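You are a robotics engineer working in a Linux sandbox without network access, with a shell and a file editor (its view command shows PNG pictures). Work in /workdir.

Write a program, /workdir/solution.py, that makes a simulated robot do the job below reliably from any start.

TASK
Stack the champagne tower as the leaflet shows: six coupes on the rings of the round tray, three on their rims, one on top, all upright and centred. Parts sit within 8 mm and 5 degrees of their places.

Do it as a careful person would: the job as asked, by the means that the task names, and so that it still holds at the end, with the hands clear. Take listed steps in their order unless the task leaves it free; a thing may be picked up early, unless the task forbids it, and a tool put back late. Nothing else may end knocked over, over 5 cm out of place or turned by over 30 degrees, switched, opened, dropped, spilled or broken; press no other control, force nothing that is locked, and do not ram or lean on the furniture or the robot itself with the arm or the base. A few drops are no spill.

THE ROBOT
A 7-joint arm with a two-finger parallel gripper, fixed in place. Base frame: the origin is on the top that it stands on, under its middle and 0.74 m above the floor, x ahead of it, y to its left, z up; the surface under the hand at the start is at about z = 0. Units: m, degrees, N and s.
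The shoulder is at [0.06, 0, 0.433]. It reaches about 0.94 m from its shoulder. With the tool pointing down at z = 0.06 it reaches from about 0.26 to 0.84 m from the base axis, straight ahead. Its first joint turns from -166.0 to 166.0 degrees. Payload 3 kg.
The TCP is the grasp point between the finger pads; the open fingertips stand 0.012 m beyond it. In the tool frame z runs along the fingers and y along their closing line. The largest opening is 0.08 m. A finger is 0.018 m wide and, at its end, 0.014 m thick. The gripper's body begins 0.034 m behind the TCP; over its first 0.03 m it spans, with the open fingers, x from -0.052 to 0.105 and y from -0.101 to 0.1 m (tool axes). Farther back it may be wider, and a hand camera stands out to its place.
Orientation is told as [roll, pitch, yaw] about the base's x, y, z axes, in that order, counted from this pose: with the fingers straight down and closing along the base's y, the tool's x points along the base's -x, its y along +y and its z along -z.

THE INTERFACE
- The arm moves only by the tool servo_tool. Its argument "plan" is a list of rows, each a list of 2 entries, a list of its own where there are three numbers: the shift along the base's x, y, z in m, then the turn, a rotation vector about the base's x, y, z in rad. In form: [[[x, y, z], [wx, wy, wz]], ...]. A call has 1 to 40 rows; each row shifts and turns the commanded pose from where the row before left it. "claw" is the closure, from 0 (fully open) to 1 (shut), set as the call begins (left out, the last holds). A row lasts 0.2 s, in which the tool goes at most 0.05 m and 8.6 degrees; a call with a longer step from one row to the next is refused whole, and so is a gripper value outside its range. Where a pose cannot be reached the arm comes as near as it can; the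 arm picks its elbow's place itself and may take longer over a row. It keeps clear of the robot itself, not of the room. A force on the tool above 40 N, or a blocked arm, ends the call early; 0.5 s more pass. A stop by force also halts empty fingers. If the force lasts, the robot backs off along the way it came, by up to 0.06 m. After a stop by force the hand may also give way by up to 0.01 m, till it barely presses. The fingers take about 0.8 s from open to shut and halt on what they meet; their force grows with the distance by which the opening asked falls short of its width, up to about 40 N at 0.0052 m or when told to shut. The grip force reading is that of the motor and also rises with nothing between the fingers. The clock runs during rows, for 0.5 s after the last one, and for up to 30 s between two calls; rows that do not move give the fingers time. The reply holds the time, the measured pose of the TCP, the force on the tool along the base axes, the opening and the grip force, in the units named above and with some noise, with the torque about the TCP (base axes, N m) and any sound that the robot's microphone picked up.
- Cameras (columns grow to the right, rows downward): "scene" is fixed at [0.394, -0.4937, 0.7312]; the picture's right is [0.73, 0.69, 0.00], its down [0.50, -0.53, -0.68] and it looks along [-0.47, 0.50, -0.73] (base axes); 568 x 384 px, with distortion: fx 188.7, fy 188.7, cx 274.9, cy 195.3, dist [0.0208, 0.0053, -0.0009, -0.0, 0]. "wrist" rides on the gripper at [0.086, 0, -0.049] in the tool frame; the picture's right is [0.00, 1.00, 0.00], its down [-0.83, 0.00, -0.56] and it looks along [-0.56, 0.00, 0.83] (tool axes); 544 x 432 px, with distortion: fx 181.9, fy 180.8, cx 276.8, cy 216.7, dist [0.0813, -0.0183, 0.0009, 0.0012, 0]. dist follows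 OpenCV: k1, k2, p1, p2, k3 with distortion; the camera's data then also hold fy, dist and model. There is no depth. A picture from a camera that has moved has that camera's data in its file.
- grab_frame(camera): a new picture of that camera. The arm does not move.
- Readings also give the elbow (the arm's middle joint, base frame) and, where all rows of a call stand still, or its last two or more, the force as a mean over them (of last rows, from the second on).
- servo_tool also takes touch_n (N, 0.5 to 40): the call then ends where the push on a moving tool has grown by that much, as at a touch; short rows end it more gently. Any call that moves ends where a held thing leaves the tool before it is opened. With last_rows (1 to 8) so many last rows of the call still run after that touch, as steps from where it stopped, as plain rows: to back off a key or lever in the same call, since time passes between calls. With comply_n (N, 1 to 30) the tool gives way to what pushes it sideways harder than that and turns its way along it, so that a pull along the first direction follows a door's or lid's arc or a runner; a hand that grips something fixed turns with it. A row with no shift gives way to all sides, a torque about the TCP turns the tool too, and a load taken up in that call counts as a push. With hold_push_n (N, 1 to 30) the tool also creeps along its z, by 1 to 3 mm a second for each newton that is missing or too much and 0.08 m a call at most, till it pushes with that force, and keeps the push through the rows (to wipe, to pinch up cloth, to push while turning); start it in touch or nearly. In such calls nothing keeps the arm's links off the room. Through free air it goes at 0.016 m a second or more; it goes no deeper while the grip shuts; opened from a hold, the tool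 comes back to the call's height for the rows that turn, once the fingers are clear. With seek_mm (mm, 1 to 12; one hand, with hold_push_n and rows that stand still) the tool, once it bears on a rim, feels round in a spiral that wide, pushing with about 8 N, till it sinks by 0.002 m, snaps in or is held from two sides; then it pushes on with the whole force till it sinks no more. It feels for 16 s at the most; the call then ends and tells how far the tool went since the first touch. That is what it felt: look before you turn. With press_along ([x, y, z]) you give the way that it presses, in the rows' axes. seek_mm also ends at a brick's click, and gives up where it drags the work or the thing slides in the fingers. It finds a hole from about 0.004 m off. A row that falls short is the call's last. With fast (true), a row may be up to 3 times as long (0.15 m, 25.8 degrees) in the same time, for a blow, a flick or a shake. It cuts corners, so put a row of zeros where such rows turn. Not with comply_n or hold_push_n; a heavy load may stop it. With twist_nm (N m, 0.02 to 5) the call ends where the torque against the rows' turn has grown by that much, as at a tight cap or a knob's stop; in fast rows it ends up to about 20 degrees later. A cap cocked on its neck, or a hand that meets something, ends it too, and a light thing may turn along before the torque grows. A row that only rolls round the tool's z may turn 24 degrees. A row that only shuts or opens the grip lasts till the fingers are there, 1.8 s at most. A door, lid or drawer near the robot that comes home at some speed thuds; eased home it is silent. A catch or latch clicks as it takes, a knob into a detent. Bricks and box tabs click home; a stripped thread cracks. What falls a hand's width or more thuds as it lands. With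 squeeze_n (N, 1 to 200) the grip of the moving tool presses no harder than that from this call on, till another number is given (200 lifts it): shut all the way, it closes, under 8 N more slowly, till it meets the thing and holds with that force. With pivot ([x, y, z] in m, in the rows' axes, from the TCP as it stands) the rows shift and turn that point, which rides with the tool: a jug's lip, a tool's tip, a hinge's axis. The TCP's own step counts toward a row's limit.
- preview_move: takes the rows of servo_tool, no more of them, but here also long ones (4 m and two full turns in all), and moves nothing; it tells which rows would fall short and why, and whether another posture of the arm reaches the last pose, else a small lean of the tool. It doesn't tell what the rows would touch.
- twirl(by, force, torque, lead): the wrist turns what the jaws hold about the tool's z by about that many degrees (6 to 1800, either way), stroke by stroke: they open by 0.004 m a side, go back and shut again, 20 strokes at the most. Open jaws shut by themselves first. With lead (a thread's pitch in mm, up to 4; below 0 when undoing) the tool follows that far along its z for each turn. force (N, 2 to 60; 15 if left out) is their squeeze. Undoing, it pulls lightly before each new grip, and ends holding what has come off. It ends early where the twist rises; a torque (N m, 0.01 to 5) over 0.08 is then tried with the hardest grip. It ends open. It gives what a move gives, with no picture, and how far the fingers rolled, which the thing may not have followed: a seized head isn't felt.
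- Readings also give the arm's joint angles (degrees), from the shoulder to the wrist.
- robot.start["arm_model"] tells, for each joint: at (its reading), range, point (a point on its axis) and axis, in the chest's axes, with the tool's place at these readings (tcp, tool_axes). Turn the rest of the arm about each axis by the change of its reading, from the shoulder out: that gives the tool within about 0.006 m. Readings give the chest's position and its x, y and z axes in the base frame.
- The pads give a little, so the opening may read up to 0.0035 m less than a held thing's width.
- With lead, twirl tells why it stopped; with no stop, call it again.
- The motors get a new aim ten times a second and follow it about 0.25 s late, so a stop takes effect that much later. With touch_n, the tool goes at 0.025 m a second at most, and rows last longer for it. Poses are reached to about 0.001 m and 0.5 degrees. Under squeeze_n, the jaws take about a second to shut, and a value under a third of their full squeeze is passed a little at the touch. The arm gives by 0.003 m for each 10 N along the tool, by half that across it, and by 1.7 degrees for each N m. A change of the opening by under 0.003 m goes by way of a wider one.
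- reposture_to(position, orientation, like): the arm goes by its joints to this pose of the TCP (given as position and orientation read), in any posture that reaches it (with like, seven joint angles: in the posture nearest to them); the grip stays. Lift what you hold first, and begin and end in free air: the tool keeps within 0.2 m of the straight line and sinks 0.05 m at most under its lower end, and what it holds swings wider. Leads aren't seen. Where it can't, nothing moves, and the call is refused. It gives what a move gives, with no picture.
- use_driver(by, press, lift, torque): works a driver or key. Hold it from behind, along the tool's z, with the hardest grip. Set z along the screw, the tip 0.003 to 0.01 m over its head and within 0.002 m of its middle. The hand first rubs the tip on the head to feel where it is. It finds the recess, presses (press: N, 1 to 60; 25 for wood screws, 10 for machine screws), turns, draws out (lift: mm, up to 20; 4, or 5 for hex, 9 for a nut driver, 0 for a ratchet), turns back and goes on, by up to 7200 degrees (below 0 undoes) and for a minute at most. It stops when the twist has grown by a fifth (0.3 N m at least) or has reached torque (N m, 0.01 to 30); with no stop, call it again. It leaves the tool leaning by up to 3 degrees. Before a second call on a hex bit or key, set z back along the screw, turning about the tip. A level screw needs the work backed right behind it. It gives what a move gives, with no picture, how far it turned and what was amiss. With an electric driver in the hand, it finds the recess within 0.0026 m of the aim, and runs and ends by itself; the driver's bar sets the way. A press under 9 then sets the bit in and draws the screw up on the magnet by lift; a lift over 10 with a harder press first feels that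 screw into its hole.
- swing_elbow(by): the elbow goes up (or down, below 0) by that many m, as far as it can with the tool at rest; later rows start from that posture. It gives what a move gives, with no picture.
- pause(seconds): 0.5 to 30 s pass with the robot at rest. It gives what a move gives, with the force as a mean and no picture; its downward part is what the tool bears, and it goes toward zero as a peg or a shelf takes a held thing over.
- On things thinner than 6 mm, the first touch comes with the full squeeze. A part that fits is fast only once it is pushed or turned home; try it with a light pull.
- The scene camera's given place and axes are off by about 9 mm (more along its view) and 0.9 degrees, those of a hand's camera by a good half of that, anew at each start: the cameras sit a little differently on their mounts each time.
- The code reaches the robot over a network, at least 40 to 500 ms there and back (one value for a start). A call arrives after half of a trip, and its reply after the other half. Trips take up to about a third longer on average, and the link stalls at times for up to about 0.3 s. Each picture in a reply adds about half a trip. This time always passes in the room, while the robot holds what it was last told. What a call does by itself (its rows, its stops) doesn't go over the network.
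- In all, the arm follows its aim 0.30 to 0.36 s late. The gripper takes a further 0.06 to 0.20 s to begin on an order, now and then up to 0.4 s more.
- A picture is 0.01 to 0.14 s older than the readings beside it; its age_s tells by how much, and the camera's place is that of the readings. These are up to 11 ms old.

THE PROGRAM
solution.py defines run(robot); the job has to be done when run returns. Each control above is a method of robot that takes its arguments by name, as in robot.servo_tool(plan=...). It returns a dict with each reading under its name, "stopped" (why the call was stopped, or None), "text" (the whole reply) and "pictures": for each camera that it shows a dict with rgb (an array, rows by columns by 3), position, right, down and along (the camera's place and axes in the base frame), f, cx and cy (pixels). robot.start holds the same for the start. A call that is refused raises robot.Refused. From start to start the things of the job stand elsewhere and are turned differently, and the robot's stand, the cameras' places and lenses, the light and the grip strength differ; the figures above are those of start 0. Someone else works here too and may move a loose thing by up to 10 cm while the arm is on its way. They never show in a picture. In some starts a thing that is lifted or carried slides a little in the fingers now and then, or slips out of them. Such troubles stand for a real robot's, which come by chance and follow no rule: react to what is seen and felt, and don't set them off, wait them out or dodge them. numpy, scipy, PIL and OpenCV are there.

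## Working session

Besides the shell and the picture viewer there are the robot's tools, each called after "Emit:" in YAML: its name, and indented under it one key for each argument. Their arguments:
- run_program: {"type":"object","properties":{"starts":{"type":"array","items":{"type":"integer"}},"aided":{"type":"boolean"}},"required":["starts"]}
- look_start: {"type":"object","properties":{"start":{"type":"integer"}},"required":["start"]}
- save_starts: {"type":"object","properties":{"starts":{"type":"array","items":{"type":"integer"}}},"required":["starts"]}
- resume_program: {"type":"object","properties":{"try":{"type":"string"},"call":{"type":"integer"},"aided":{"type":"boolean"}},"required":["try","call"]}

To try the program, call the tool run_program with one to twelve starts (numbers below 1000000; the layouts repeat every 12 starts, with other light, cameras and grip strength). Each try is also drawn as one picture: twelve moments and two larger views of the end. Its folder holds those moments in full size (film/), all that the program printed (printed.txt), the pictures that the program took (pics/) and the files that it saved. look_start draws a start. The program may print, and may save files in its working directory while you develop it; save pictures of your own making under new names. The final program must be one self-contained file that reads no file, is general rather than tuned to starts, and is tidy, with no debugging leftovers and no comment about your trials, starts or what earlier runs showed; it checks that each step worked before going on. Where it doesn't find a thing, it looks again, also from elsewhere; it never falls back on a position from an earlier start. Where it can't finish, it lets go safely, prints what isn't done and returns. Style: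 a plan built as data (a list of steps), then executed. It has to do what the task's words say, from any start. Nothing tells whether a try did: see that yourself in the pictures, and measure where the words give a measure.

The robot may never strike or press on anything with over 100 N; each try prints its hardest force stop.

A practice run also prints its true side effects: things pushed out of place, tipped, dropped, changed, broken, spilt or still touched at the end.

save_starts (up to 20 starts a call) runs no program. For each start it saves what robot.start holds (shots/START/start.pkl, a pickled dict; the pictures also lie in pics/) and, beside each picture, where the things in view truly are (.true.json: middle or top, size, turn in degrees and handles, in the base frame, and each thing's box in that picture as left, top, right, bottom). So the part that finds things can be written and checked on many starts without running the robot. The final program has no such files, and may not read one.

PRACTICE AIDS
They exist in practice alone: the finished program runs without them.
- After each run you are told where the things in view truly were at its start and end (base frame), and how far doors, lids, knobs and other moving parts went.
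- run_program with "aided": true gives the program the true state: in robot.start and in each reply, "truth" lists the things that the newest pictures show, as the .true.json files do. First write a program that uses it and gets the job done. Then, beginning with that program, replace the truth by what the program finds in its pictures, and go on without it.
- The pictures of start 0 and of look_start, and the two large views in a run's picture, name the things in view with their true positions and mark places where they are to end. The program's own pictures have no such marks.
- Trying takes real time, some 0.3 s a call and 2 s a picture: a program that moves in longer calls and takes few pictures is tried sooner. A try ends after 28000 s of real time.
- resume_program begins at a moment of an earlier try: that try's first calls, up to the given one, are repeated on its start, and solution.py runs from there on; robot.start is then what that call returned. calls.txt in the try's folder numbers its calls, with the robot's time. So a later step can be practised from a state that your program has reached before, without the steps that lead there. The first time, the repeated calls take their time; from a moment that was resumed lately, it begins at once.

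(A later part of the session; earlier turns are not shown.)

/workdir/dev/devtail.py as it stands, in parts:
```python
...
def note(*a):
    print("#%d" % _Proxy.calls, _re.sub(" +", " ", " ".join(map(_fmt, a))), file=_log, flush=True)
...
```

Emit:
run_program:
  starts: [1,3,4,5,11,12]
  aided: true

```text
start 1: the program crashed; ended at 0 s after 0 calls; force stops 0; side effects: none; picture: runs/020_start1/film.png
truly, at the start (base frame, m): tower tray middle [0.476, -0.311, 0.008], turned -180.0 degrees; champagne coupe middle [0.555, -0.096, 0.045], turned -157.0 degrees; champagne coupe middle [0.686, -0.31, 0.045], turned -174.0 degrees; champagne coupe middle [0.686, -0.416, 0.045], turned -178.0 degrees; champagne coupe middle [0.749, -0.207, 0.045], turned 173.0 degrees; champagne coupe middle [0.819, -0.422, 0.045], turned -167.0 degrees; champagne coupe middle [0.233, -0.161, 0.045], turned 162.0 degrees; champagne coupe middle [0.229, -0.305, 0.045], turned -170.0 degrees; champagne coupe middle [0.234, -0.426, 0.045], turned -177.0 degrees; champagne coupe middle [0.092, -0.261, 0.045], turned 148.0 degrees; champagne coupe middle [0.082, -0.391, 0.045], turned -169.0 degrees; leaflet middle [0.46, -0.582, 0.133], turned 180.0 degrees
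truly, at the end (base frame, m): tower tray middle [0.476, -0.311, 0.008], turned -180.0 degrees; champagne coupe middle [0.555, -0.096, 0.045], turned -157.0 degrees; champagne coupe middle [0.686, -0.31, 0.045], turned -174.0 degrees; champagne coupe middle [0.686, -0.416, 0.045], turned -178.0 degrees; champagne coupe middle [0.749, -0.207, 0.045], turned 173.0 degrees; champagne coupe middle [0.819, -0.422, 0.045], turned -167.0 degrees; champagne coupe middle [0.233, -0.161, 0.045], turned 162.0 degrees; champagne coupe middle [0.229, -0.305, 0.045], turned -170.0 degrees; champagne coupe middle [0.234, -0.426, 0.045], turned -177.0 degrees; champagne coupe middle [0.092, -0.261, 0.045], turned 148.0 degrees; champagne coupe middle [0.082, -0.391, 0.045], turned -169.0 degrees; leaflet middle [0.46, -0.582, 0.133], turned 180.0 degrees
Traceback (most recent call last):
  File "solution.py", line 1287
    if name == "grab_frame":
IndentationError: unexpected indent

start 3: the program crashed; ended at 0 s after 0 calls; force stops 0; side effects: none; picture: runs/020_start3/film.png
truly, at the start (base frame, m): tower tray middle [0.547, 0.103, 0.008], turned -137.0 degrees; champagne coupe middle [0.628, 0.324, 0.045], turned -125.0 degrees; champagne coupe middle [0.711, 0.258, 0.045], turned -135.0 degrees; champagne coupe middle [0.78, 0.193, 0.045], turned -137.0 degrees; champagne coupe middle [0.709, 0.426, 0.045], turned -102.0 degrees; champagne coupe middle [0.835, 0.33, 0.045], turned -113.0 degrees; champagne coupe middle [0.257, 0.048, 0.045], turned -106.0 degrees; champagne coupe middle [0.387, -0.049, 0.045], turned -145.0 degrees; champagne coupe middle [0.461, -0.117, 0.045], turned -135.0 degrees; champagne coupe middle [0.255, -0.116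, 0.045], turned -127.0 degrees; champagne coupe middle [0.379, -0.234, 0.045], turned -123.0 degrees; leaflet middle [0.737, -0.086, 0.133], turned -135.0 degrees; gin miniature middle [0.247, -0.339, 0.051], turned -135.0 degrees; gold-rimmed flute middle [0.184, -0.262, 0.072], turned -135.0 degrees; champagne piccolo middle [0.184, -0.403, 0.095], turned -135.0 degrees; gold-rimmed flute middle [0.113, -0.332, 0.072], turned -135.0 degrees
truly, at the end (base frame, m): tower tray middle [0.547, 0.103, 0.008], turned -137.0 degrees; champagne coupe middle [0.628, 0.324, 0.045], turned -125.0 degrees; champagne coupe middle [0.711, 0.258, 0.045], turned -135.0 degrees; champagne coupe middle [0.78, 0.193, 0.045], turned -137.0 degrees; champagne coupe middle [0.709, 0.426, 0.045], turned -102.0 degrees; champagne coupe middle [0.835, 0.33, 0.045], turned -113.0 degrees; champagne coupe middle [0.257, 0.048, 0.045], turned -106.0 degrees; champagne coupe middle [0.387, -0.049, 0.045], turned -145.0 degrees; champagne coupe middle [0.461, -0.117, 0.045], turned -135.0 degrees; champagne coupe middle [0.255, -0.116, 0.045], turned -127.0 degrees; champagne coupe middle [0.379, -0.234, 0.045], turned -123.0 degrees; leaflet middle [0.737, -0.086, 0.133], turned -135.0 degrees; gin miniature middle [0.247, -0.339, 0.051], turned -135.0 degrees; gold-rimmed flute middle [0.184, -0.262, 0.072], turned -135.0 degrees; champagne piccolo middle [0.184, -0.403, 0.095], turned -135.0 degrees; gold-rimmed flute middle [0.113, -0.332, 0.072], turned -135.0 degrees
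Traceback (most recent call last):
  File "solution.py", line 1287
    if name == "grab_frame":
IndentationError: unexpected indent

start 4: the program crashed; ended at 0 s after 0 calls; force stops 0; side effects: none; picture: runs/020_start4/film.png
truly, at the start (base frame, m): tower tray middle [0.552, 0.108, 0.008], turned -137.0 degrees; champagne coupe middle [0.637, 0.337, 0.045], turned -138.0 degrees; champagne coupe middle [0.723, 0.26, 0.045], turned -131.0 degrees; champagne coupe middle [0.787, 0.185, 0.045], turned -134.0 degrees; champagne coupe middle [0.71, 0.447, 0.045], turned -145.0 degrees; champagne coupe middle [0.823, 0.376, 0.045], turned -132.0 degrees; champagne coupe middle [0.27, 0.031, 0.045], turned -134.0 degrees; champagne coupe middle [0.364, -0.036, 0.045], turned -132.0 degrees; champagne coupe middle [0.453, -0.116, 0.045], turned -152.0 degrees; champagne coupe middle [0.275, -0.112, 0.045], turned -123.0 degrees; champagne coupe middle [0.383, -0.228, 0.045], turned -114.0 degrees
truly, at the end (base frame, m): tower tray middle [0.552, 0.108, 0.008], turned -137.0 degrees; champagne coupe middle [0.637, 0.337, 0.045], turned -138.0 degrees; champagne coupe middle [0.723, 0.26, 0.045], turned -131.0 degrees; champagne coupe middle [0.787, 0.185, 0.045], turned -134.0 degrees; champagne coupe middle [0.71, 0.447, 0.045], turned -145.0 degrees; champagne coupe middle [0.823, 0.376, 0.045], turned -132.0 degrees; champagne coupe middle [0.27, 0.031, 0.045], turned -134.0 degrees; champagne coupe middle [0.364, -0.036, 0.045], turned -132.0 degrees; champagne coupe middle [0.453, -0.116, 0.045], turned -152.0 degrees; champagne coupe middle [0.275, -0.112, 0.045], turned -123.0 degrees; champagne coupe middle [0.383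, -0.228, 0.045], turned -114.0 degrees
Traceback (most recent call last):
  File "solution.py", line 1287
    if name == "grab_frame":
IndentationError: unexpected indent

start 5: the program crashed; ended at 0 s after 0 calls; force stops 0; side effects: none; picture: runs/020_start5/film.png
truly, at the start (base frame, m): tower tray middle [0.467, -0.295, 0.008], turned -179.0 degrees; champagne coupe middle [0.679, -0.188, 0.045], turned -175.0 degrees; champagne coupe middle [0.687, -0.332, 0.045], turned 177.0 degrees; champagne coupe middle [0.685, -0.43, 0.045], turned 180.0 degrees; champagne coupe middle [0.806, -0.218, 0.045], turned -146.0 degrees; champagne coupe middle [0.803, -0.389, 0.045], turned -175.0 degrees; champagne coupe middle [0.215, -0.145, 0.045], turned 164.0 degrees; champagne coupe middle [0.245, -0.326, 0.045], turned 161.0 degrees; champagne coupe middle [0.235, -0.43, 0.045], turned 180.0 degrees; champagne coupe middle [0.112, -0.263, 0.045], turned -175.0 degrees; champagne coupe middle [0.096, -0.371, 0.045], turned 174.0 degrees
truly, at the end (base frame, m): tower tray middle [0.467, -0.295, 0.008], turned -179.0 degrees; champagne coupe middle [0.679, -0.188, 0.045], turned -175.0 degrees; champagne coupe middle [0.687, -0.332, 0.045], turned 177.0 degrees; champagne coupe middle [0.685, -0.43, 0.045], turned 180.0 degrees; champagne coupe middle [0.806, -0.218, 0.045], turned -146.0 degrees; champagne coupe middle [0.803, -0.389, 0.045], turned -175.0 degrees; champagne coupe middle [0.215, -0.145, 0.045], turned 164.0 degrees; champagne coupe middle [0.245, -0.326, 0.045], turned 161.0 degrees; champagne coupe middle [0.235, -0.43, 0.045], turned 180.0 degrees; champagne coupe middle [0.112, -0.263, 0.045], turned -175.0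 degrees; champagne coupe middle [0.096, -0.371, 0.045], turned 174.0 degrees
Traceback (most recent call last):
  File "solution.py", line 1287
    if name == "grab_frame":
IndentationError: unexpected indent

start 11: the program crashed; ended at 0 s after 0 calls; force stops 0; side effects: none; picture: runs/020_start11/film.png
truly, at the start (base frame, m): tower tray middle [0.307, -0.057, 0.008], turned -91.0 degrees; champagne coupe middle [0.21, 0.18, 0.045], turned -90.0 degrees; champagne coupe middle [0.312, 0.159, 0.045], turned -100.0 degrees; champagne coupe middle [0.423, 0.157, 0.045], turned -81.0 degrees; champagne coupe middle [0.248, 0.3, 0.045], turned -71.0 degrees; champagne coupe middle [0.466, 0.309, 0.045], turned -100.0 degrees; champagne coupe middle [0.201, -0.27, 0.045], turned -99.0 degrees; champagne coupe middle [0.32, -0.265, 0.045], turned -90.0 degrees; champagne coupe middle [0.426, -0.271, 0.045], turned -85.0 degrees; champagne coupe middle [0.266, -0.375, 0.045], turned -90.0 degrees; champagne coupe middle [0.404, -0.385, 0.045], turned -96.0 degrees; leaflet middle [0.582, -0.04, 0.133], turned -90.0 degrees
truly, at the end (base frame, m): tower tray middle [0.307, -0.057, 0.008], turned -91.0 degrees; champagne coupe middle [0.21, 0.18, 0.045], turned -90.0 degrees; champagne coupe middle [0.312, 0.159, 0.045], turned -100.0 degrees; champagne coupe middle [0.423, 0.157, 0.045], turned -81.0 degrees; champagne coupe middle [0.248, 0.3, 0.045], turned -71.0 degrees; champagne coupe middle [0.466, 0.309, 0.045], turned -100.0 degrees; champagne coupe middle [0.201, -0.27, 0.045], turned -99.0 degrees; champagne coupe middle [0.32, -0.265, 0.045], turned -90.0 degrees; champagne coupe middle [0.426, -0.271, 0.045],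 turned -85.0 degrees; champagne coupe middle [0.266, -0.375, 0.045], turned -90.0 degrees; champagne coupe middle [0.404, -0.385, 0.045], turned -96.0 degrees; leaflet middle [0.582, -0.04, 0.133], turned -90.0 degrees
Traceback (most recent call last):
  File "solution.py", line 1287
    if name == "grab_frame":
IndentationError: unexpected indent

start 12: the program crashed; ended at 0 s after 0 calls; force stops 0; side effects: none; picture: runs/020_start12/film.png
truly, at the start (base frame, m): tower tray middle [0.299, -0.039, 0.008], turned -84.0 degrees; champagne coupe middle [0.226, 0.185, 0.045], turned -90.0 degrees; champagne coupe middle [0.326, 0.196, 0.045], turned -96.0 degrees; champagne coupe middle [0.43, 0.185, 0.045], turned -90.0 degrees; champagne coupe middle [0.25, 0.311, 0.045], turned -105.0 degrees; champagne coupe middle [0.406, 0.309, 0.045], turned -96.0 degrees; champagne coupe middle [0.155, -0.277, 0.045], turned -89.0 degrees; champagne coupe middle [0.279, -0.27, 0.045], turned -80.0 degrees; champagne coupe middle [0.43, -0.265, 0.045], turned -90.0 degrees; champagne coupe middle [0.226, -0.374, 0.045], turned -90.0 degrees; champagne coupe middle [0.43, -0.372, 0.045], turned -86.0 degrees; leaflet middle [0.582, -0.04, 0.133], turned -90.0 degrees
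truly, at the end (base frame, m): tower tray middle [0.299, -0.039, 0.008], turned -84.0 degrees; champagne coupe middle [0.226, 0.185, 0.045], turned -90.0 degrees; champagne coupe middle [0.326, 0.196, 0.045], turned -96.0 degrees; champagne coupe middle [0.43, 0.185, 0.045], turned -90.0 degrees; champagne coupe middle [0.25, 0.311, 0.045], turned -105.0 degrees; champagne coupe middle [0.406, 0.309, 0.045], turned -96.0 degrees; champagne coupe middle [0.155, -0.277, 0.045], turned -89.0 degrees; champagne coupe middle [0.279, -0.27, 0.045], turned -80.0 degrees; champagne coupe middle [0.43, -0.265, 0.045], turned -90.0 degrees; champagne coupe middle [0.226, -0.374, 0.045], turned -90.0 degrees; champagne coupe middle [0.43, -0.372, 0.045], turned -86.0 degrees; leaflet middle [0.582, -0.04, 0.133], turned -90.0 degrees
Traceback (most recent call last):
  File "solution.py", line 1287
    if name == "grab_frame":
IndentationError: unexpected indent
```

```bash
cd /workdir/dev && cat devtail.py && cat mk.sh && cat strip.py
```

```text
# ---- development wrapper
import re as _re
_log = None
def _fmt(x):
    if isinstance(x, np.ndarray): return np.array2string(x, precision=4 if np.abs(x).max() < 2 else 1, suppress_small=True, max_line_width=300, separator=" ").replace("\n", "")
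    if isinstance(x, (float, np.floating)): return "%.4g" % x
    if isinstance(x, (tuple, list)): return "(" + " ".join(map(_fmt, x)) + ")"
    return str(x)
def note(*a):
    print("#%d" % _Proxy.calls, _re.sub(" +", " ", " ".join(map(_fmt, a))), file=_log, flush=True)
class _Proxy:
    calls = 0
    def __init__(s, r): s.r = r; s.start = r.start; s.Refused = r.Refused; s.last = r.start; s.seen = []
    def __getattr__(s, name):
        def call(**k):
            _Proxy.calls += 1
            out = getattr(s.r, name)(**k)
            if "position" in out: s.last = out
            extra = [l for l in out["text"].split("\n") if l.split(":")[0] not in ("clock", "position", "orientation", "ft_force", "ft_torque", "width", "finger_force", "joint angles", "elbow", "chest position", "chest axes", "mean force", "taken", "every row is in reach") and not l.startswith("joints allow") and not (k.get("touch_n") and "changed by as much" in l)]
            extra = [l for l in extra if not l.startswith(("stops so far", "hardest"))]
        if extra: note("  TEXT", name, " | ".join(extra)[:260], s.last["position"], s.last["width"], s.last["joint angles"])
            if name == "grab_frame":
                note("  PIC", k["camera"], "t", s.last["clock"], s.last["position"], s.last["orientation"], s.last["width"], "q", [int(q) for q in s.last["joint angles"]])
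                T = [t for t in out.get("truth", []) if "coupe" in t["name"]]
                if T:
                    t = min(T, key=lambda t: np.linalg.norm(np.array(t["centre"]) + [0, 0, 0.06] - s.last["position"]))
                    if np.linalg.norm(np.array(t["centre"]) + [0, 0, 0.06] - s.last["position"]) < 0.15: note("  TRUE", t["centre"], t["tilt"], t["foot_top_z"])
                for t in out.get("truth", []):
                    key = (t["name"], np.array(t["centre"] + [t["tilt"] / 1000]))
                    if not any(n == key[0] and np.linalg.norm(c - key[1]) < 0.0025 for n, c in s.seen):
                        s.seen.append(key)
                        if ("coupe" not in t["name"] or np.linalg.norm(np.array(t["centre"]) + [0, 0, 0.045] - s.last["position"]) > 0.07) and (s.last["clock"] > 1): note("  NEW", t["name"], t["centre"], t["tilt"])
            return out
        return call
_run = run
def run(robot):
    global _log
    _log = open("log.txt", "w"); _Proxy.calls = 0
    _run(_Proxy(robot))
    _log.close()
try:
    INJECT
except NameError:
    INJECT = None
if INJECT:
    _lift = Job.lift
    def _lift2(self, slot):
        _lift(self, slot)
        self.lifts = getattr(self, "lifts", 0) + 1
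        if slot is not None and self.lifts in INJECT:
            rng = np.random.default_rng(int(abs(self.arm.aim.position[0]) * 1e4))
            a = self.arm.aim
            up = raised(a, 0.02)
            axes = turn(np.radians(35) * heading(rng.uniform(0, 360, 8))) @ up.axes
            P = Pose(np.tile(up.position, (8, 1)), axes)
            k = np.argmin(np.maximum(self.table.crowding(P, self.table.obstacles(), self.held) + strain(P), 1.5))
            self.arm.move([up, Pose(up.position, axes[k])], 0.01)
            note("INJECT drop")
            self.arm.jaws(0.5)
            self.arm.reading = self.arm.robot.pause(seconds=2)
            self.arm.move([raised(self.arm.aim, 0.04), raised(a, 0.06)], 0.01)
            raise Setback("injected drop")
    MOVE_COUPE[MOVE_COUPE.index(_lift)] = _lift2
if INJECT:
    _bite = Job.check_bite
    def _bite2(self):
        _bite(self)
        self.bites = getattr(self, "bites", 0) + 1
        if -self.bites in INJECT:
            note("INJECT slide"); raise Setback("injected slide")
    Job.check_bite = _bite2
#!/bin/bash
cd /workdir/dev; cat p1.py p2.py p2b.py p3.py p4.py p5.py > main.py
if [ "$1" = final ]; then python3 strip.py main.py > ../solution.py; else (cat main.py; echo "INJECT = ${1:-None}"; cat devtail.py) > ../solution.py; fi
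python3 -c "import ast;ast.parse(open('../solution.py').read())"
import re,sys
t=open(sys.argv[1]).read()
t="".join(l for l in t.splitlines(True) if not re.match(r'\s*(if options: )?note\(',l))
t=re.sub(r'\n{4,}','\n\n\n',t)
t=re.sub(r'([^\n])\n\n(def |class |# ---)',r'\1\n\n\n\2',t)
sys.stdout.write(t.rstrip()+"\n")
```

```bash
cd /workdir/dev && cat p1.py p4.py
```

```text
"""Stacks a champagne tower: six coupes on the tray's rings, three on their rims, one on top.

A coupe is as wide as the open jaws, so it is pinched by the wall of its bowl. The hand camera
finds the tray by its rings and the coupes by their gold rim and gold foot. It also measures how a
coupe hangs in the fingers before it is set down, and where it stands afterwards.
"""
import copy
from collections import namedtuple
from contextlib import suppress

import cv2
import numpy as np
from scipy import ndimage
from scipy.interpolate import interp1d
from scipy.optimize import least_squares
from scipy.spatial.transform import Rotation, Slerp

UP = np.array([0.0, 0.0, 1.0])
RANDOM = np.random.default_rng(0)   # varies lookouts and grips, so that a new attempt differs

# The coupe and the tray (m, degrees). A coupe's place is the middle of its foot's underside.
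COUPE_HEIGHT = 0.090
COUPE_RADIUS = 0.041
FOOT_RADIUS = 0.031
WALL_RADIUS = 0.039
WALL_SLANT = 10.0
RIM_BAND = (0.0875, 0.0392)         # height and radius of the gold band at the rim
FOOT_BAND = (0.0014, 0.0301)        # the same at the foot
TRAY_RADIUS = 0.148
TRAY_EDGE = 0.016
TRAY_FLOOR = 0.005
RING_RADIUS = 0.0336
RING_PITCH = 0.084
SLOTS = [(tier, index) for tier, count in enumerate((6, 3, 1)) for index in range(count)]
TOLERANCE = 0.005                   # a coupe farther from its mark is set again

# The leaflet is an easel: its width, its height, its depth, and how far its top lies back.
LEAFLET_WIDTH, LEAFLET_HEIGHT, LEAFLET_DEPTH, LEAFLET_SETBACK = 0.42, 0.265, 0.195, 0.134

# The robot: its shoulder, its links, and the plate and column that it stands on.
SHOULDER = np.array([0.06, 0.0, 0.433])
UPPER_ARM, FOREARM, WRIST_OFFSET, HAND_LENGTH = 0.327, 0.393, 0.088, 0.207
FOREARM_KINK = 12.0                 # degrees between the forearm's own axis and the line to the elbow
PLATE = (np.array([-0.25, -0.125, 0.0]), np.array([0.143, 0.216, 0.1]))
COLUMN_RADIUS = 0.075
FINGERS_DOWN = np.diag([-1.0, 1.0, -1.0])
AJAR, SHUT = 0.72, 1.0              # closures of the jaws


Coupe = namedtuple("Coupe", "foot axis")        # in the base frame, or in the tool's if it is held
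Pose = namedtuple("Pose", "position axes")


class Setback(Exception):
    """A step did not turn out as it should; the job may go on after a new look."""


def unit(vector):
    return vector / np.linalg.norm(vector, axis=-1, keepdims=True)


def dot(a, b):
    return (a * b).sum(axis=-1)


def heading(degrees):
    """The level unit vector at this bearing."""
    angle = np.radians(degrees)
    return np.stack([np.cos(angle), np.sin(angle), np.zeros_like(angle)], axis=-1)


def bearing(vector):
    return np.degrees(np.arctan2(vector[..., 1], vector[..., 0]))


def wrap(degrees):
    return (degrees + 180.0) % 360.0 - 180.0


def turn(vector):
    """The matrix of a rotation vector (rad)."""
    return Rotation.from_rotvec(vector).as_matrix()


def apart(a, b):
    """The distance between two places, seen from above."""
    return np.linalg.norm((np.asarray(a) - np.asarray(b))[..., :2], axis=-1)


def upright(coupe):
    return coupe.axis[2] > 0.7


def lying(foot, direction):
    """A coupe on its side, with its foot on this spot and its bowl at this bearing from there."""
    rise = (COUPE_RADIUS - FOOT_RADIUS) / COUPE_HEIGHT
    return Coupe(foot + FOOT_RADIUS * UP, unit(heading(direction) + rise * UP))


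def tower_places(tray):
    """The places of the three tiers, for a tray given as x, y and the bearing of a corner ring."""
    middle = np.array([tray[0], tray[1], TRAY_FLOOR])
    corners = heading(tray[2] + np.array([0.0, 120.0, 240.0])) * RING_PITCH / np.sqrt(3)
    return [middle + np.vstack([2 * corners, -corners]),
            middle + corners + COUPE_HEIGHT * UP,
            middle + [2 * COUPE_HEIGHT * UP]]


# ---------------------------------------------------------------------------------------- moving

STILL = [[0.0, 0.0, 0.0], [0.0, 0.0, 0.0]]


def change(start, end):
    return end.position - start.position, Rotation.from_matrix(end.axes @ start.axes.T).as_rotvec()


def rows_through(poses, step):
    """Rows of even speed through the poses, with a rest wherever the way turns sharply."""
    changes = [change(a, b) for a, b in zip(poses, poses[1:])]
    legs, last = [[poses[0]]], None
    for pose, (shift, _) in zip(poses[1:], changes):
        if np.linalg.norm(shift) > 0.002:
            if last is not None and unit(shift) @ last < 0.5:
                legs.append([legs[-1][-1]])
            last = unit(shift)
        legs[-1].append(pose)
    rows = []
    for leg in legs:
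        lengths = [max(np.linalg.norm(shift) / step, np.degrees(np.linalg.norm(twist)) / 7.0, 1e-6)
                   for shift, twist in map(change, leg, leg[1:])]
        knots = np.cumsum([0.0] + lengths)
        times = np.linspace(0.0, knots[-1], int(np.ceil(knots[-1])) + 1)
        positions = interp1d(knots, [pose.position for pose in leg], axis=0)(times)
        turns = Slerp(knots, Rotation.from_matrix([pose.axes for pose in leg]))(times)
        twists = (turns[1:] * turns[:-1].inv()).as_rotvec()
        rows += np.stack([np.diff(positions, axis=0), twists], axis=1).tolist() + [STILL]
    return rows


class Arm:
    """The robot's controls, in terms of poses."""

    def __init__(self, robot):
        self.robot, self.reading = robot, robot.start
        self.aim = self.pose
        self.lens = View(robot.start["pictures"]["wrist"]).riding(self.pose)

    @property
    def pose(self):
        axes = Rotation.from_euler("xyz", self.reading["orientation"], degrees=True).as_matrix()
        return Pose(np.array(self.reading["position"], float), axes @ FINGERS_DOWN)

    @property
    def gripping(self):
        return 0.0012 < self.reading["width"] < 0.010

    @property
    def wound_up(self):
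        """Whether the upper arm or the forearm is turned far about itself."""
        joints = self.reading["joint angles"]
        return abs(joints[2]) > 50.0 or abs(joints[4]) > 90.0

    def reaches(self, poses):
        rows = [[part.tolist() for part in change(a, b)] for a, b in zip([self.aim] + poses, poses)]
        try:
            return "would fall short" not in self.robot.preview_move(plan=rows)["text"]
        except self.robot.Refused:
            return False

    def try_move(self, poses, step=0.04, **options):
        """Goes through the poses. Gives why the arm stopped on the way, or None."""
        rows = rows_through([self.aim] + poses, step)
        for first in range(0, len(rows), 40):
            self.reading = self.robot.servo_tool(plan=rows[first:first + 40], **options)
            if self.reading["stopped"] or "leant on" in self.reading["text"]:
                self.aim = self.pose
                return self.reading["stopped"] or "the arm touched something"
        shift, twist = change(self.pose, poses[-1])
        if np.linalg.norm(shift) > 0.009 or np.degrees(np.linalg.norm(twist)) > 3.0:
            self.aim = self.pose
            return "the arm fell short"
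        self.aim = poses[-1]
        return None

    def move(self, poses, step=0.04, **options):
        reason = self.try_move(poses, step, **options)
        if reason:
            raise Setback(reason)

    def trim(self, pose, within=0.0008):
        """Takes out the small error that a move leaves."""
        for _ in range(3):
            self.aim = self.pose
            if np.linalg.norm(pose.position - self.aim.position) < within:
                break
            self.move([pose], 0.004)
        self.aim = self.pose

    def raise_elbow(self):
        """Undoes the sideways drift of the elbow that moves round the base leave behind."""
        if abs(self.reading["joint angles"][2]) > 22.0:
            self.reading = self.robot.swing_elbow(by=0.3)
            self.aim = self.pose

    def reposture(self, pose):
        """Goes to a pose by the joints, into the posture with the elbow up and the forearm straight."""
        _, angle, _, roll, pitch, twist = to_polar(pose).tolist()
        self.reading = self.robot.reposture_to(position=pose.position.tolist(),
                                               orientation=[roll, pitch, wrap(twist + angle)],
                                               like=[angle, -10.0, 0.0, 135.0, 0.0, 55.0, -twist])
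        self.aim = self.pose
        note("unwind", self.reading["joint angles"], self.reading["position"], self.reading["stopped"])

    def jaws(self, closure):
        self.reading = self.robot.servo_tool(plan=[STILL] * 6, claw=closure)

    def view(self, camera="wrist"):
        return View(self.robot.grab_frame(camera=camera)["pictures"][camera])
```

```bash
cd /workdir/dev && python3 - <<'E'
t=open('devtail.py').read()
t=t.replace('\n        if extra: note("  TEXT"','\n            if extra: note("  TEXT"')
open('devtail.py','w').write(t)
E
./mk.sh "(7,-3,-6,-17,-22)" && echo built && python3 -c "
import importlib.util
s=importlib.util.spec_from_file_location('s','/workdir/solution.py');m=importlib.util.module_from_spec(s);s.loader.exec_module(m);print('import ok')" && cat p5.py
```

```text
built
import ok


# --------------------------------------------------------------------------------------- the job

SLID = 0.006        # a coupe that has slid farther than this is set down and gripped anew
SAG = 0.004         # one that is taken up lying sags in the fingers besides
PATIENCE = 10       # so many rounds may pass without a further coupe on its mark


class Job:
    """The steps of the job, and what is known between them."""

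    def __init__(self, robot):
        self.arm, self.table = Arm(robot), Table()
        self.mount = None           # the error of the hand camera's mount
        self.transfer = None        # the move of a coupe that is under way
        self.held = None            # how that coupe hangs in the fingers
        self.fewest_open = len(SLOTS)
        self.idle_rounds = 0

    # Looking round

    def view(self):
        view = self.arm.view()
        return view if self.mount is None else view.mounted(self.mount)

    def unwind(self):
        """Brings an arm that has wound itself up back to its plain posture, in the open air."""
        if self.arm.wound_up:
            pose = self.table.open_air()
            self.arm.try_move(self.table.route(self.arm.aim, pose))
            note("room", self.table.room(self.arm.pose), self.arm.reading["joint angles"])
            if self.table.room(self.arm.pose) > 0.06:
                with suppress(self.arm.robot.Refused):
                    self.arm.reposture(pose)

    def look_from(self, poses):
        views = []
        for pose in poses:
            self.arm.move(self.table.route(self.arm.aim, pose))
            self.arm.raise_elbow()
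            views.append(self.view())
        return views

    def look_at(self, targets):
        self.unwind()
        return self.look_from(self.table.lookouts(self.arm.lens, targets, 4))

    def search_tray(self):
        """The tray's rough place, from the scene camera or else from a sweep of the hand camera."""
        tray, score = spot_tray(self.arm.view("scene"), np.array([0.3, 0.0]), 0.75)
        for angle in (0.0, -45.0, 45.0, -90.0, 90.0):
            if score > 0.38:
                break
            view, = self.look_from([from_polar([0.3, angle, LOOKOUT_HEIGHT, 0.0, 0.0, 0.0])])
            tray, score = spot_tray(view, SHOULDER + 0.45 * heading(angle), 0.35)
        note("search", tray, score)
        if score <= 0.38:
            raise Setback("the tray is not to be seen")
        return tray

    def find_tray(self):
        """Finds the tray by its rings, from them how the hand camera sits, and the leaflet."""
        self.mount = None
        views = self.look_from(over_tray(self.search_tray()))
        tray, score = spot_tray(views[2], views[2].position, 0.3)
        tray, mount, shares = calibrate(views, tray)
        note("tray", tray, mount, shares, score)
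        if np.median(shares) < 0.4:
            raise Setback("the tray's rings do not show")
        views = [view.mounted(mount) for view in views]
        self.table.leaflet = spot_leaflet(views, tray)
        note("leaflet", self.table.leaflet)
        if self.table.leaflet is None:
            raise Setback("the leaflet is not to be seen")
        self.mount, self.table.tray = mount, tray
        return views

    def survey(self):
        """Finds the tray and the coupes, and looks from elsewhere as long as some are missing."""
        table = self.table
        if self.mount is not None:
            marks = [table.mark(slot) for slot in (SLOTS[:3] + SLOTS[-1:])]
            views = self.look_at(np.array(table.obstacles() + marks) + COUPE_HEIGHT * UP)
            table.update(views)
        if self.mount is None or (len(table.spare()) > len(table.feet) - 3 and not tray_stays(views, table.tray)):
            views = self.find_tray()
            table.update(views)
        for _ in range(2):
            if len(table.feet + table.fallen) < len(SLOTS):
                views += self.look_at(table.area())
                table.update(views)
        note("survey", len(table.feet), table.open_slots(), [min((1000 * (f - table.mark(s)) for f in table.feet), key=np.linalg.norm)[:2].round(1) for s in SLOTS if s not in table.open_slots()])
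        if len(table.open_slots()) < self.fewest_open:
            self.fewest_open, self.idle_rounds = len(table.open_slots()), 0

    def inspect(self, slot):
        """Looks the table over again, and makes sure of every tier up to this slot's."""
        self.survey()
        if any(tier <= slot[0] for tier, _ in self.table.open_slots()):
            raise Setback("a coupe of the tower is off its mark")

    # Moving one coupe

    def pick_pose(self, transfer):
        return holding_pose(transfer.source, transfer.grip.held, transfer.pick_axes)

    def put_pose(self):
        return holding_pose(self.transfer.target, self.held, self.transfer.put_axes)

    def in_reach(self, transfer):
        source, target, grip, _, put_axes = transfer
        pick, put = self.pick_pose(transfer), holding_pose(target, grip.held, put_axes)
        try:
            way = self.table.route(self.arm.aim, drawn_out(pick, grip, HOVER))
            carry = self.table.route(raised(pick, LIFT), raised(put, OVER_RIMS), grip.held, source.foot)
        except Setback:
            return False
        return self.arm.reaches([*way[::4], way[-1], pick, *carry[::2], *carry[-2:], put, drawn_out(put, grip, HOVER)])

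    def settle_on(self, options):
        """Takes up the easiest move that is in reach; after rounds without gain it tries others."""
        options.sort(key=lambda option: option[0] + RANDOM.uniform(0.0, 0.4 * self.idle_rounds))
        self.transfer = next((transfer for _, transfer in options[:40] if self.in_reach(transfer)), None)
        if options: note("CHOOSE", *[(n, c, t.source.foot, t.target.foot, t.grip.cost, to_polar(self.pick_pose(t)), to_polar(holding_pose(t.target, t.grip.held, t.put_axes))) for n, (c, t) in enumerate(options) if t is self.transfer], len(options))
        return self.transfer is not None

    def choose_rescue(self):
        """Whether a fallen coupe can be taken up; after rounds without gain a tighter way will do."""
        limit = min(4.5 + 1.5 * self.idle_rounds, 9.0)
        return self.settle_on([option for coupe in self.table.fallen for option in self.table.rescues(coupe, limit)])

    def choose(self, slot):
        self.unwind()
        if not self.settle_on(self.table.transfers(slot)):
            raise Setback("no coupe for the next place is in reach")

    def approach(self, slot):
        hover = drawn_out(self.pick_pose(self.transfer), self.transfer.grip, HOVER)
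        self.arm.move(self.table.route(self.arm.aim, hover), claw=AJAR)
        self.arm.raise_elbow()

    def sight(self, slot):
        """Measures the coupe from close by, since it may have been moved meanwhile."""
        source = self.transfer.source
        coupe, shares = measure_coupe([self.view()], source, (8, 4, 2))
        note("sight", coupe, coupe.foot - source.foot, shares)
        if shares[0, 0] < 0.4:
            raise Setback("the coupe is no longer where it was")
        self.table.remove(source)
        self.transfer = self.transfer._replace(source=coupe)

    def pinch(self, slot):
        pick = self.pick_pose(self.transfer)
        before = drawn_out(pick, self.transfer.grip, 0.024)
        self.arm.move([before], 0.012)
        self.arm.trim(before)
        self.arm.move([pick], 0.005, touch_n=3.0)
        self.arm.jaws(SHUT)
        note("pinch", self.arm.pose.position - pick.position, self.arm.reading["width"], self.arm.reading["finger_force"], self.arm.reading["ft_force"])
        if not self.arm.gripping:
            raise Setback("the fingers missed the coupe")
        self.held = held_in(self.arm.pose, self.transfer.source)

    def check_hold(self):
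        """Measures how the coupe hangs now; measurements that agree are averaged."""
        if not self.arm.gripping:
            raise Setback("the coupe slipped out")
        view, pose = self.view(), self.arm.pose
        coupe, shares = measure_held(view, hanging(pose, self.held), pose)
        note("hold", coupe.foot + 0.045 * coupe.axis, "tilt", np.degrees(np.arccos(coupe.axis[2])), "slid", 1000 * (bite(held_in(pose, coupe)) - bite(self.transfer.grip.held)), "moved", 1000 * np.linalg.norm(held_in(pose, coupe).foot - self.held.foot), shares, self.arm.reading["width"])
        if shares.sum() < 0.8:
            raise Setback("the coupe does not show in the fingers")
        held = held_in(pose, coupe)
        if np.linalg.norm(held.foot - self.held.foot) < 0.003:
            held = Coupe((held.foot + self.held.foot) / 2, unit(held.axis + self.held.axis))
        self.held = held

    def check_bite(self):
        """Makes sure that the fingers still have enough of the coupe to take it higher."""
        self.check_hold()
        allowed = SLID if upright(self.transfer.source) else SLID + SAG
        if (bite(self.held) - bite(self.transfer.grip.held)).max() > allowed:
            raise Setback("the coupe slid in the fingers")

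    def lift(self, slot):
        self.arm.move([raised(self.arm.aim, LIFT)], 0.01)
        self.check_bite()

    def way_over_target(self):
        return self.table.route(self.arm.aim, raised(self.put_pose(), OVER_RIMS), self.held)

    def carry(self, slot):
        way = self.way_over_target()[:-1]
        low = [pose for pose in way if pose.position[2] < self.arm.aim.position[2] + 0.001]
        if 0 < len(low) < len(way):
            self.arm.move(low, 0.03)
            self.check_bite()
            way = way[len(low):]
        self.arm.move(way, 0.03)
        self.check_hold()

    def lower(self, slot):
        above = raised(self.put_pose(), 0.04)
        if self.arm.aim.position[2] > above.position[2] + 0.01:
            over = raised(above, self.arm.aim.position[2] - above.position[2])
            self.arm.move([over, above], 0.005, touch_n=3.0)
            self.check_hold()
            self.arm.trim(raised(self.put_pose(), 0.04))
        self.arm.move([raised(self.put_pose(), 0.012)], 0.006, touch_n=3.0)
        self.check_hold()
        self.arm.trim(raised(self.put_pose(), 0.01))

    def set_down(self, slot):
        put = self.put_pose()
        touched = self.arm.try_move([raised(put, -0.006)], 0.001, touch_n=1.6)
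        note("touch", touched and touched[:60], self.arm.pose.position - put.position, self.arm.reading["ft_force"], self.arm.reading["width"])
        if not touched or self.arm.pose.position[2] > put.position[2] + 0.006:
            self.arm.move([raised(self.arm.aim, OVER_RIMS)], 0.01)
            raise Setback("the coupe does not come to rest at the right height")

    def let_go(self, slot):
        self.arm.jaws(AJAR)
        self.held = None
        self.arm.move([drawn_out(self.arm.aim, self.transfer.grip, HOVER)], 0.01)
        self.arm.raise_elbow()

    def check_stand(self, slot):
        target, self.transfer = self.transfer.target, None
        view = self.view()
        coupe, shares = measure_coupe([view], target)
        note("stand", target.foot, coupe.foot - target.foot, shares)
        self.table.add(coupe)
        if shares[0, 0] < 0.4 or not self.table.settled(coupe.foot, slot):
            raise Setback("the coupe does not stand on its mark")
        if slot[0] == 0 and not tray_stays([view], self.table.tray):
            raise Setback("the tray may have been moved")

    def check_rescue(self, slot):
        self.table.remove(self.transfer.source)
        self.table.add(self.transfer.target)
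        self.transfer = None
        self.survey()
        if self.table.fallen:
            raise Setback("a coupe still lies on its side")

    # After a setback

    def feel_down(self):
        """Lowers the held coupe till it rests on something."""
        lowest = hanging(self.arm.aim, self.held).foot[2]
        self.arm.try_move([raised(self.arm.aim, -lowest - 0.02)], 0.001, touch_n=1.6)

    def take_to_safety(self):
        """Brings the held coupe to just over a free spot close by, or over the place it came from."""
        spot = self.table.refuge(self.arm.aim, self.held, self.transfer.source)
        note("refuge", spot)
        if spot is None:
            self.transfer = self.transfer._replace(target=self.transfer.source, put_axes=self.transfer.pick_axes)
        else:
            self.transfer = self.transfer._replace(source=spot, target=spot, pick_axes=self.arm.aim.axes,
                                                   put_axes=self.arm.aim.axes)
        self.arm.move(self.way_over_target(), 0.02)
        with suppress(Setback):
            self.check_hold()
        self.arm.try_move([raised(self.put_pose(), 0.012)], 0.004, touch_n=3.0)

    def free_hand(self, at_once=False):
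        """Sets a held coupe down and draws the fingers out."""
        if self.transfer is None:
            return
        if self.held is not None and self.arm.gripping and not at_once:
            self.take_to_safety()
        if self.held is not None and self.arm.gripping:
            self.feel_down()
        self.let_go(None)
        self.table.add(self.transfer.source)
        self.transfer = None


MOVE_COUPE = [Job.approach, Job.sight, Job.pinch, Job.lift, Job.carry, Job.lower, Job.set_down, Job.let_go]


def build_plan(slots, rescue):
    """The steps that are left: a fallen coupe comes first, and each tier is inspected before the next."""
    plan = [(step, None) for step in MOVE_COUPE + [Job.check_rescue]] if rescue else []
    for slot, following in zip(slots, slots[1:] + [None]):
        plan += [(step, slot) for step in [Job.choose] + MOVE_COUPE + [Job.check_stand]]
        if following is None or following[0] != slot[0]:
            plan.append((Job.inspect, slot))
    return plan


def run(robot):
    job = Job(robot)
    while job.idle_rounds < PATIENCE:
        try:
            job.free_hand()
            job.survey()
            for step, slot in build_plan(job.table.open_slots(), job.choose_rescue()):
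                step(job, slot)
            print("The tower stands.")
            return
        except (Setback, robot.Refused) as reason:
            note("SETBACK", reason, job.arm.reading["position"], job.arm.reading["width"])
            print("Setback:", str(reason)[:80])
            job.idle_rounds += 1
    for at_once in (False, True):
        with suppress(Setback, robot.Refused):
            job.free_hand(at_once)
    missing = SLOTS if job.table.tray is None else job.table.open_slots()
    print("Not done: no coupe stands well at these places (tier, number):", missing)
```

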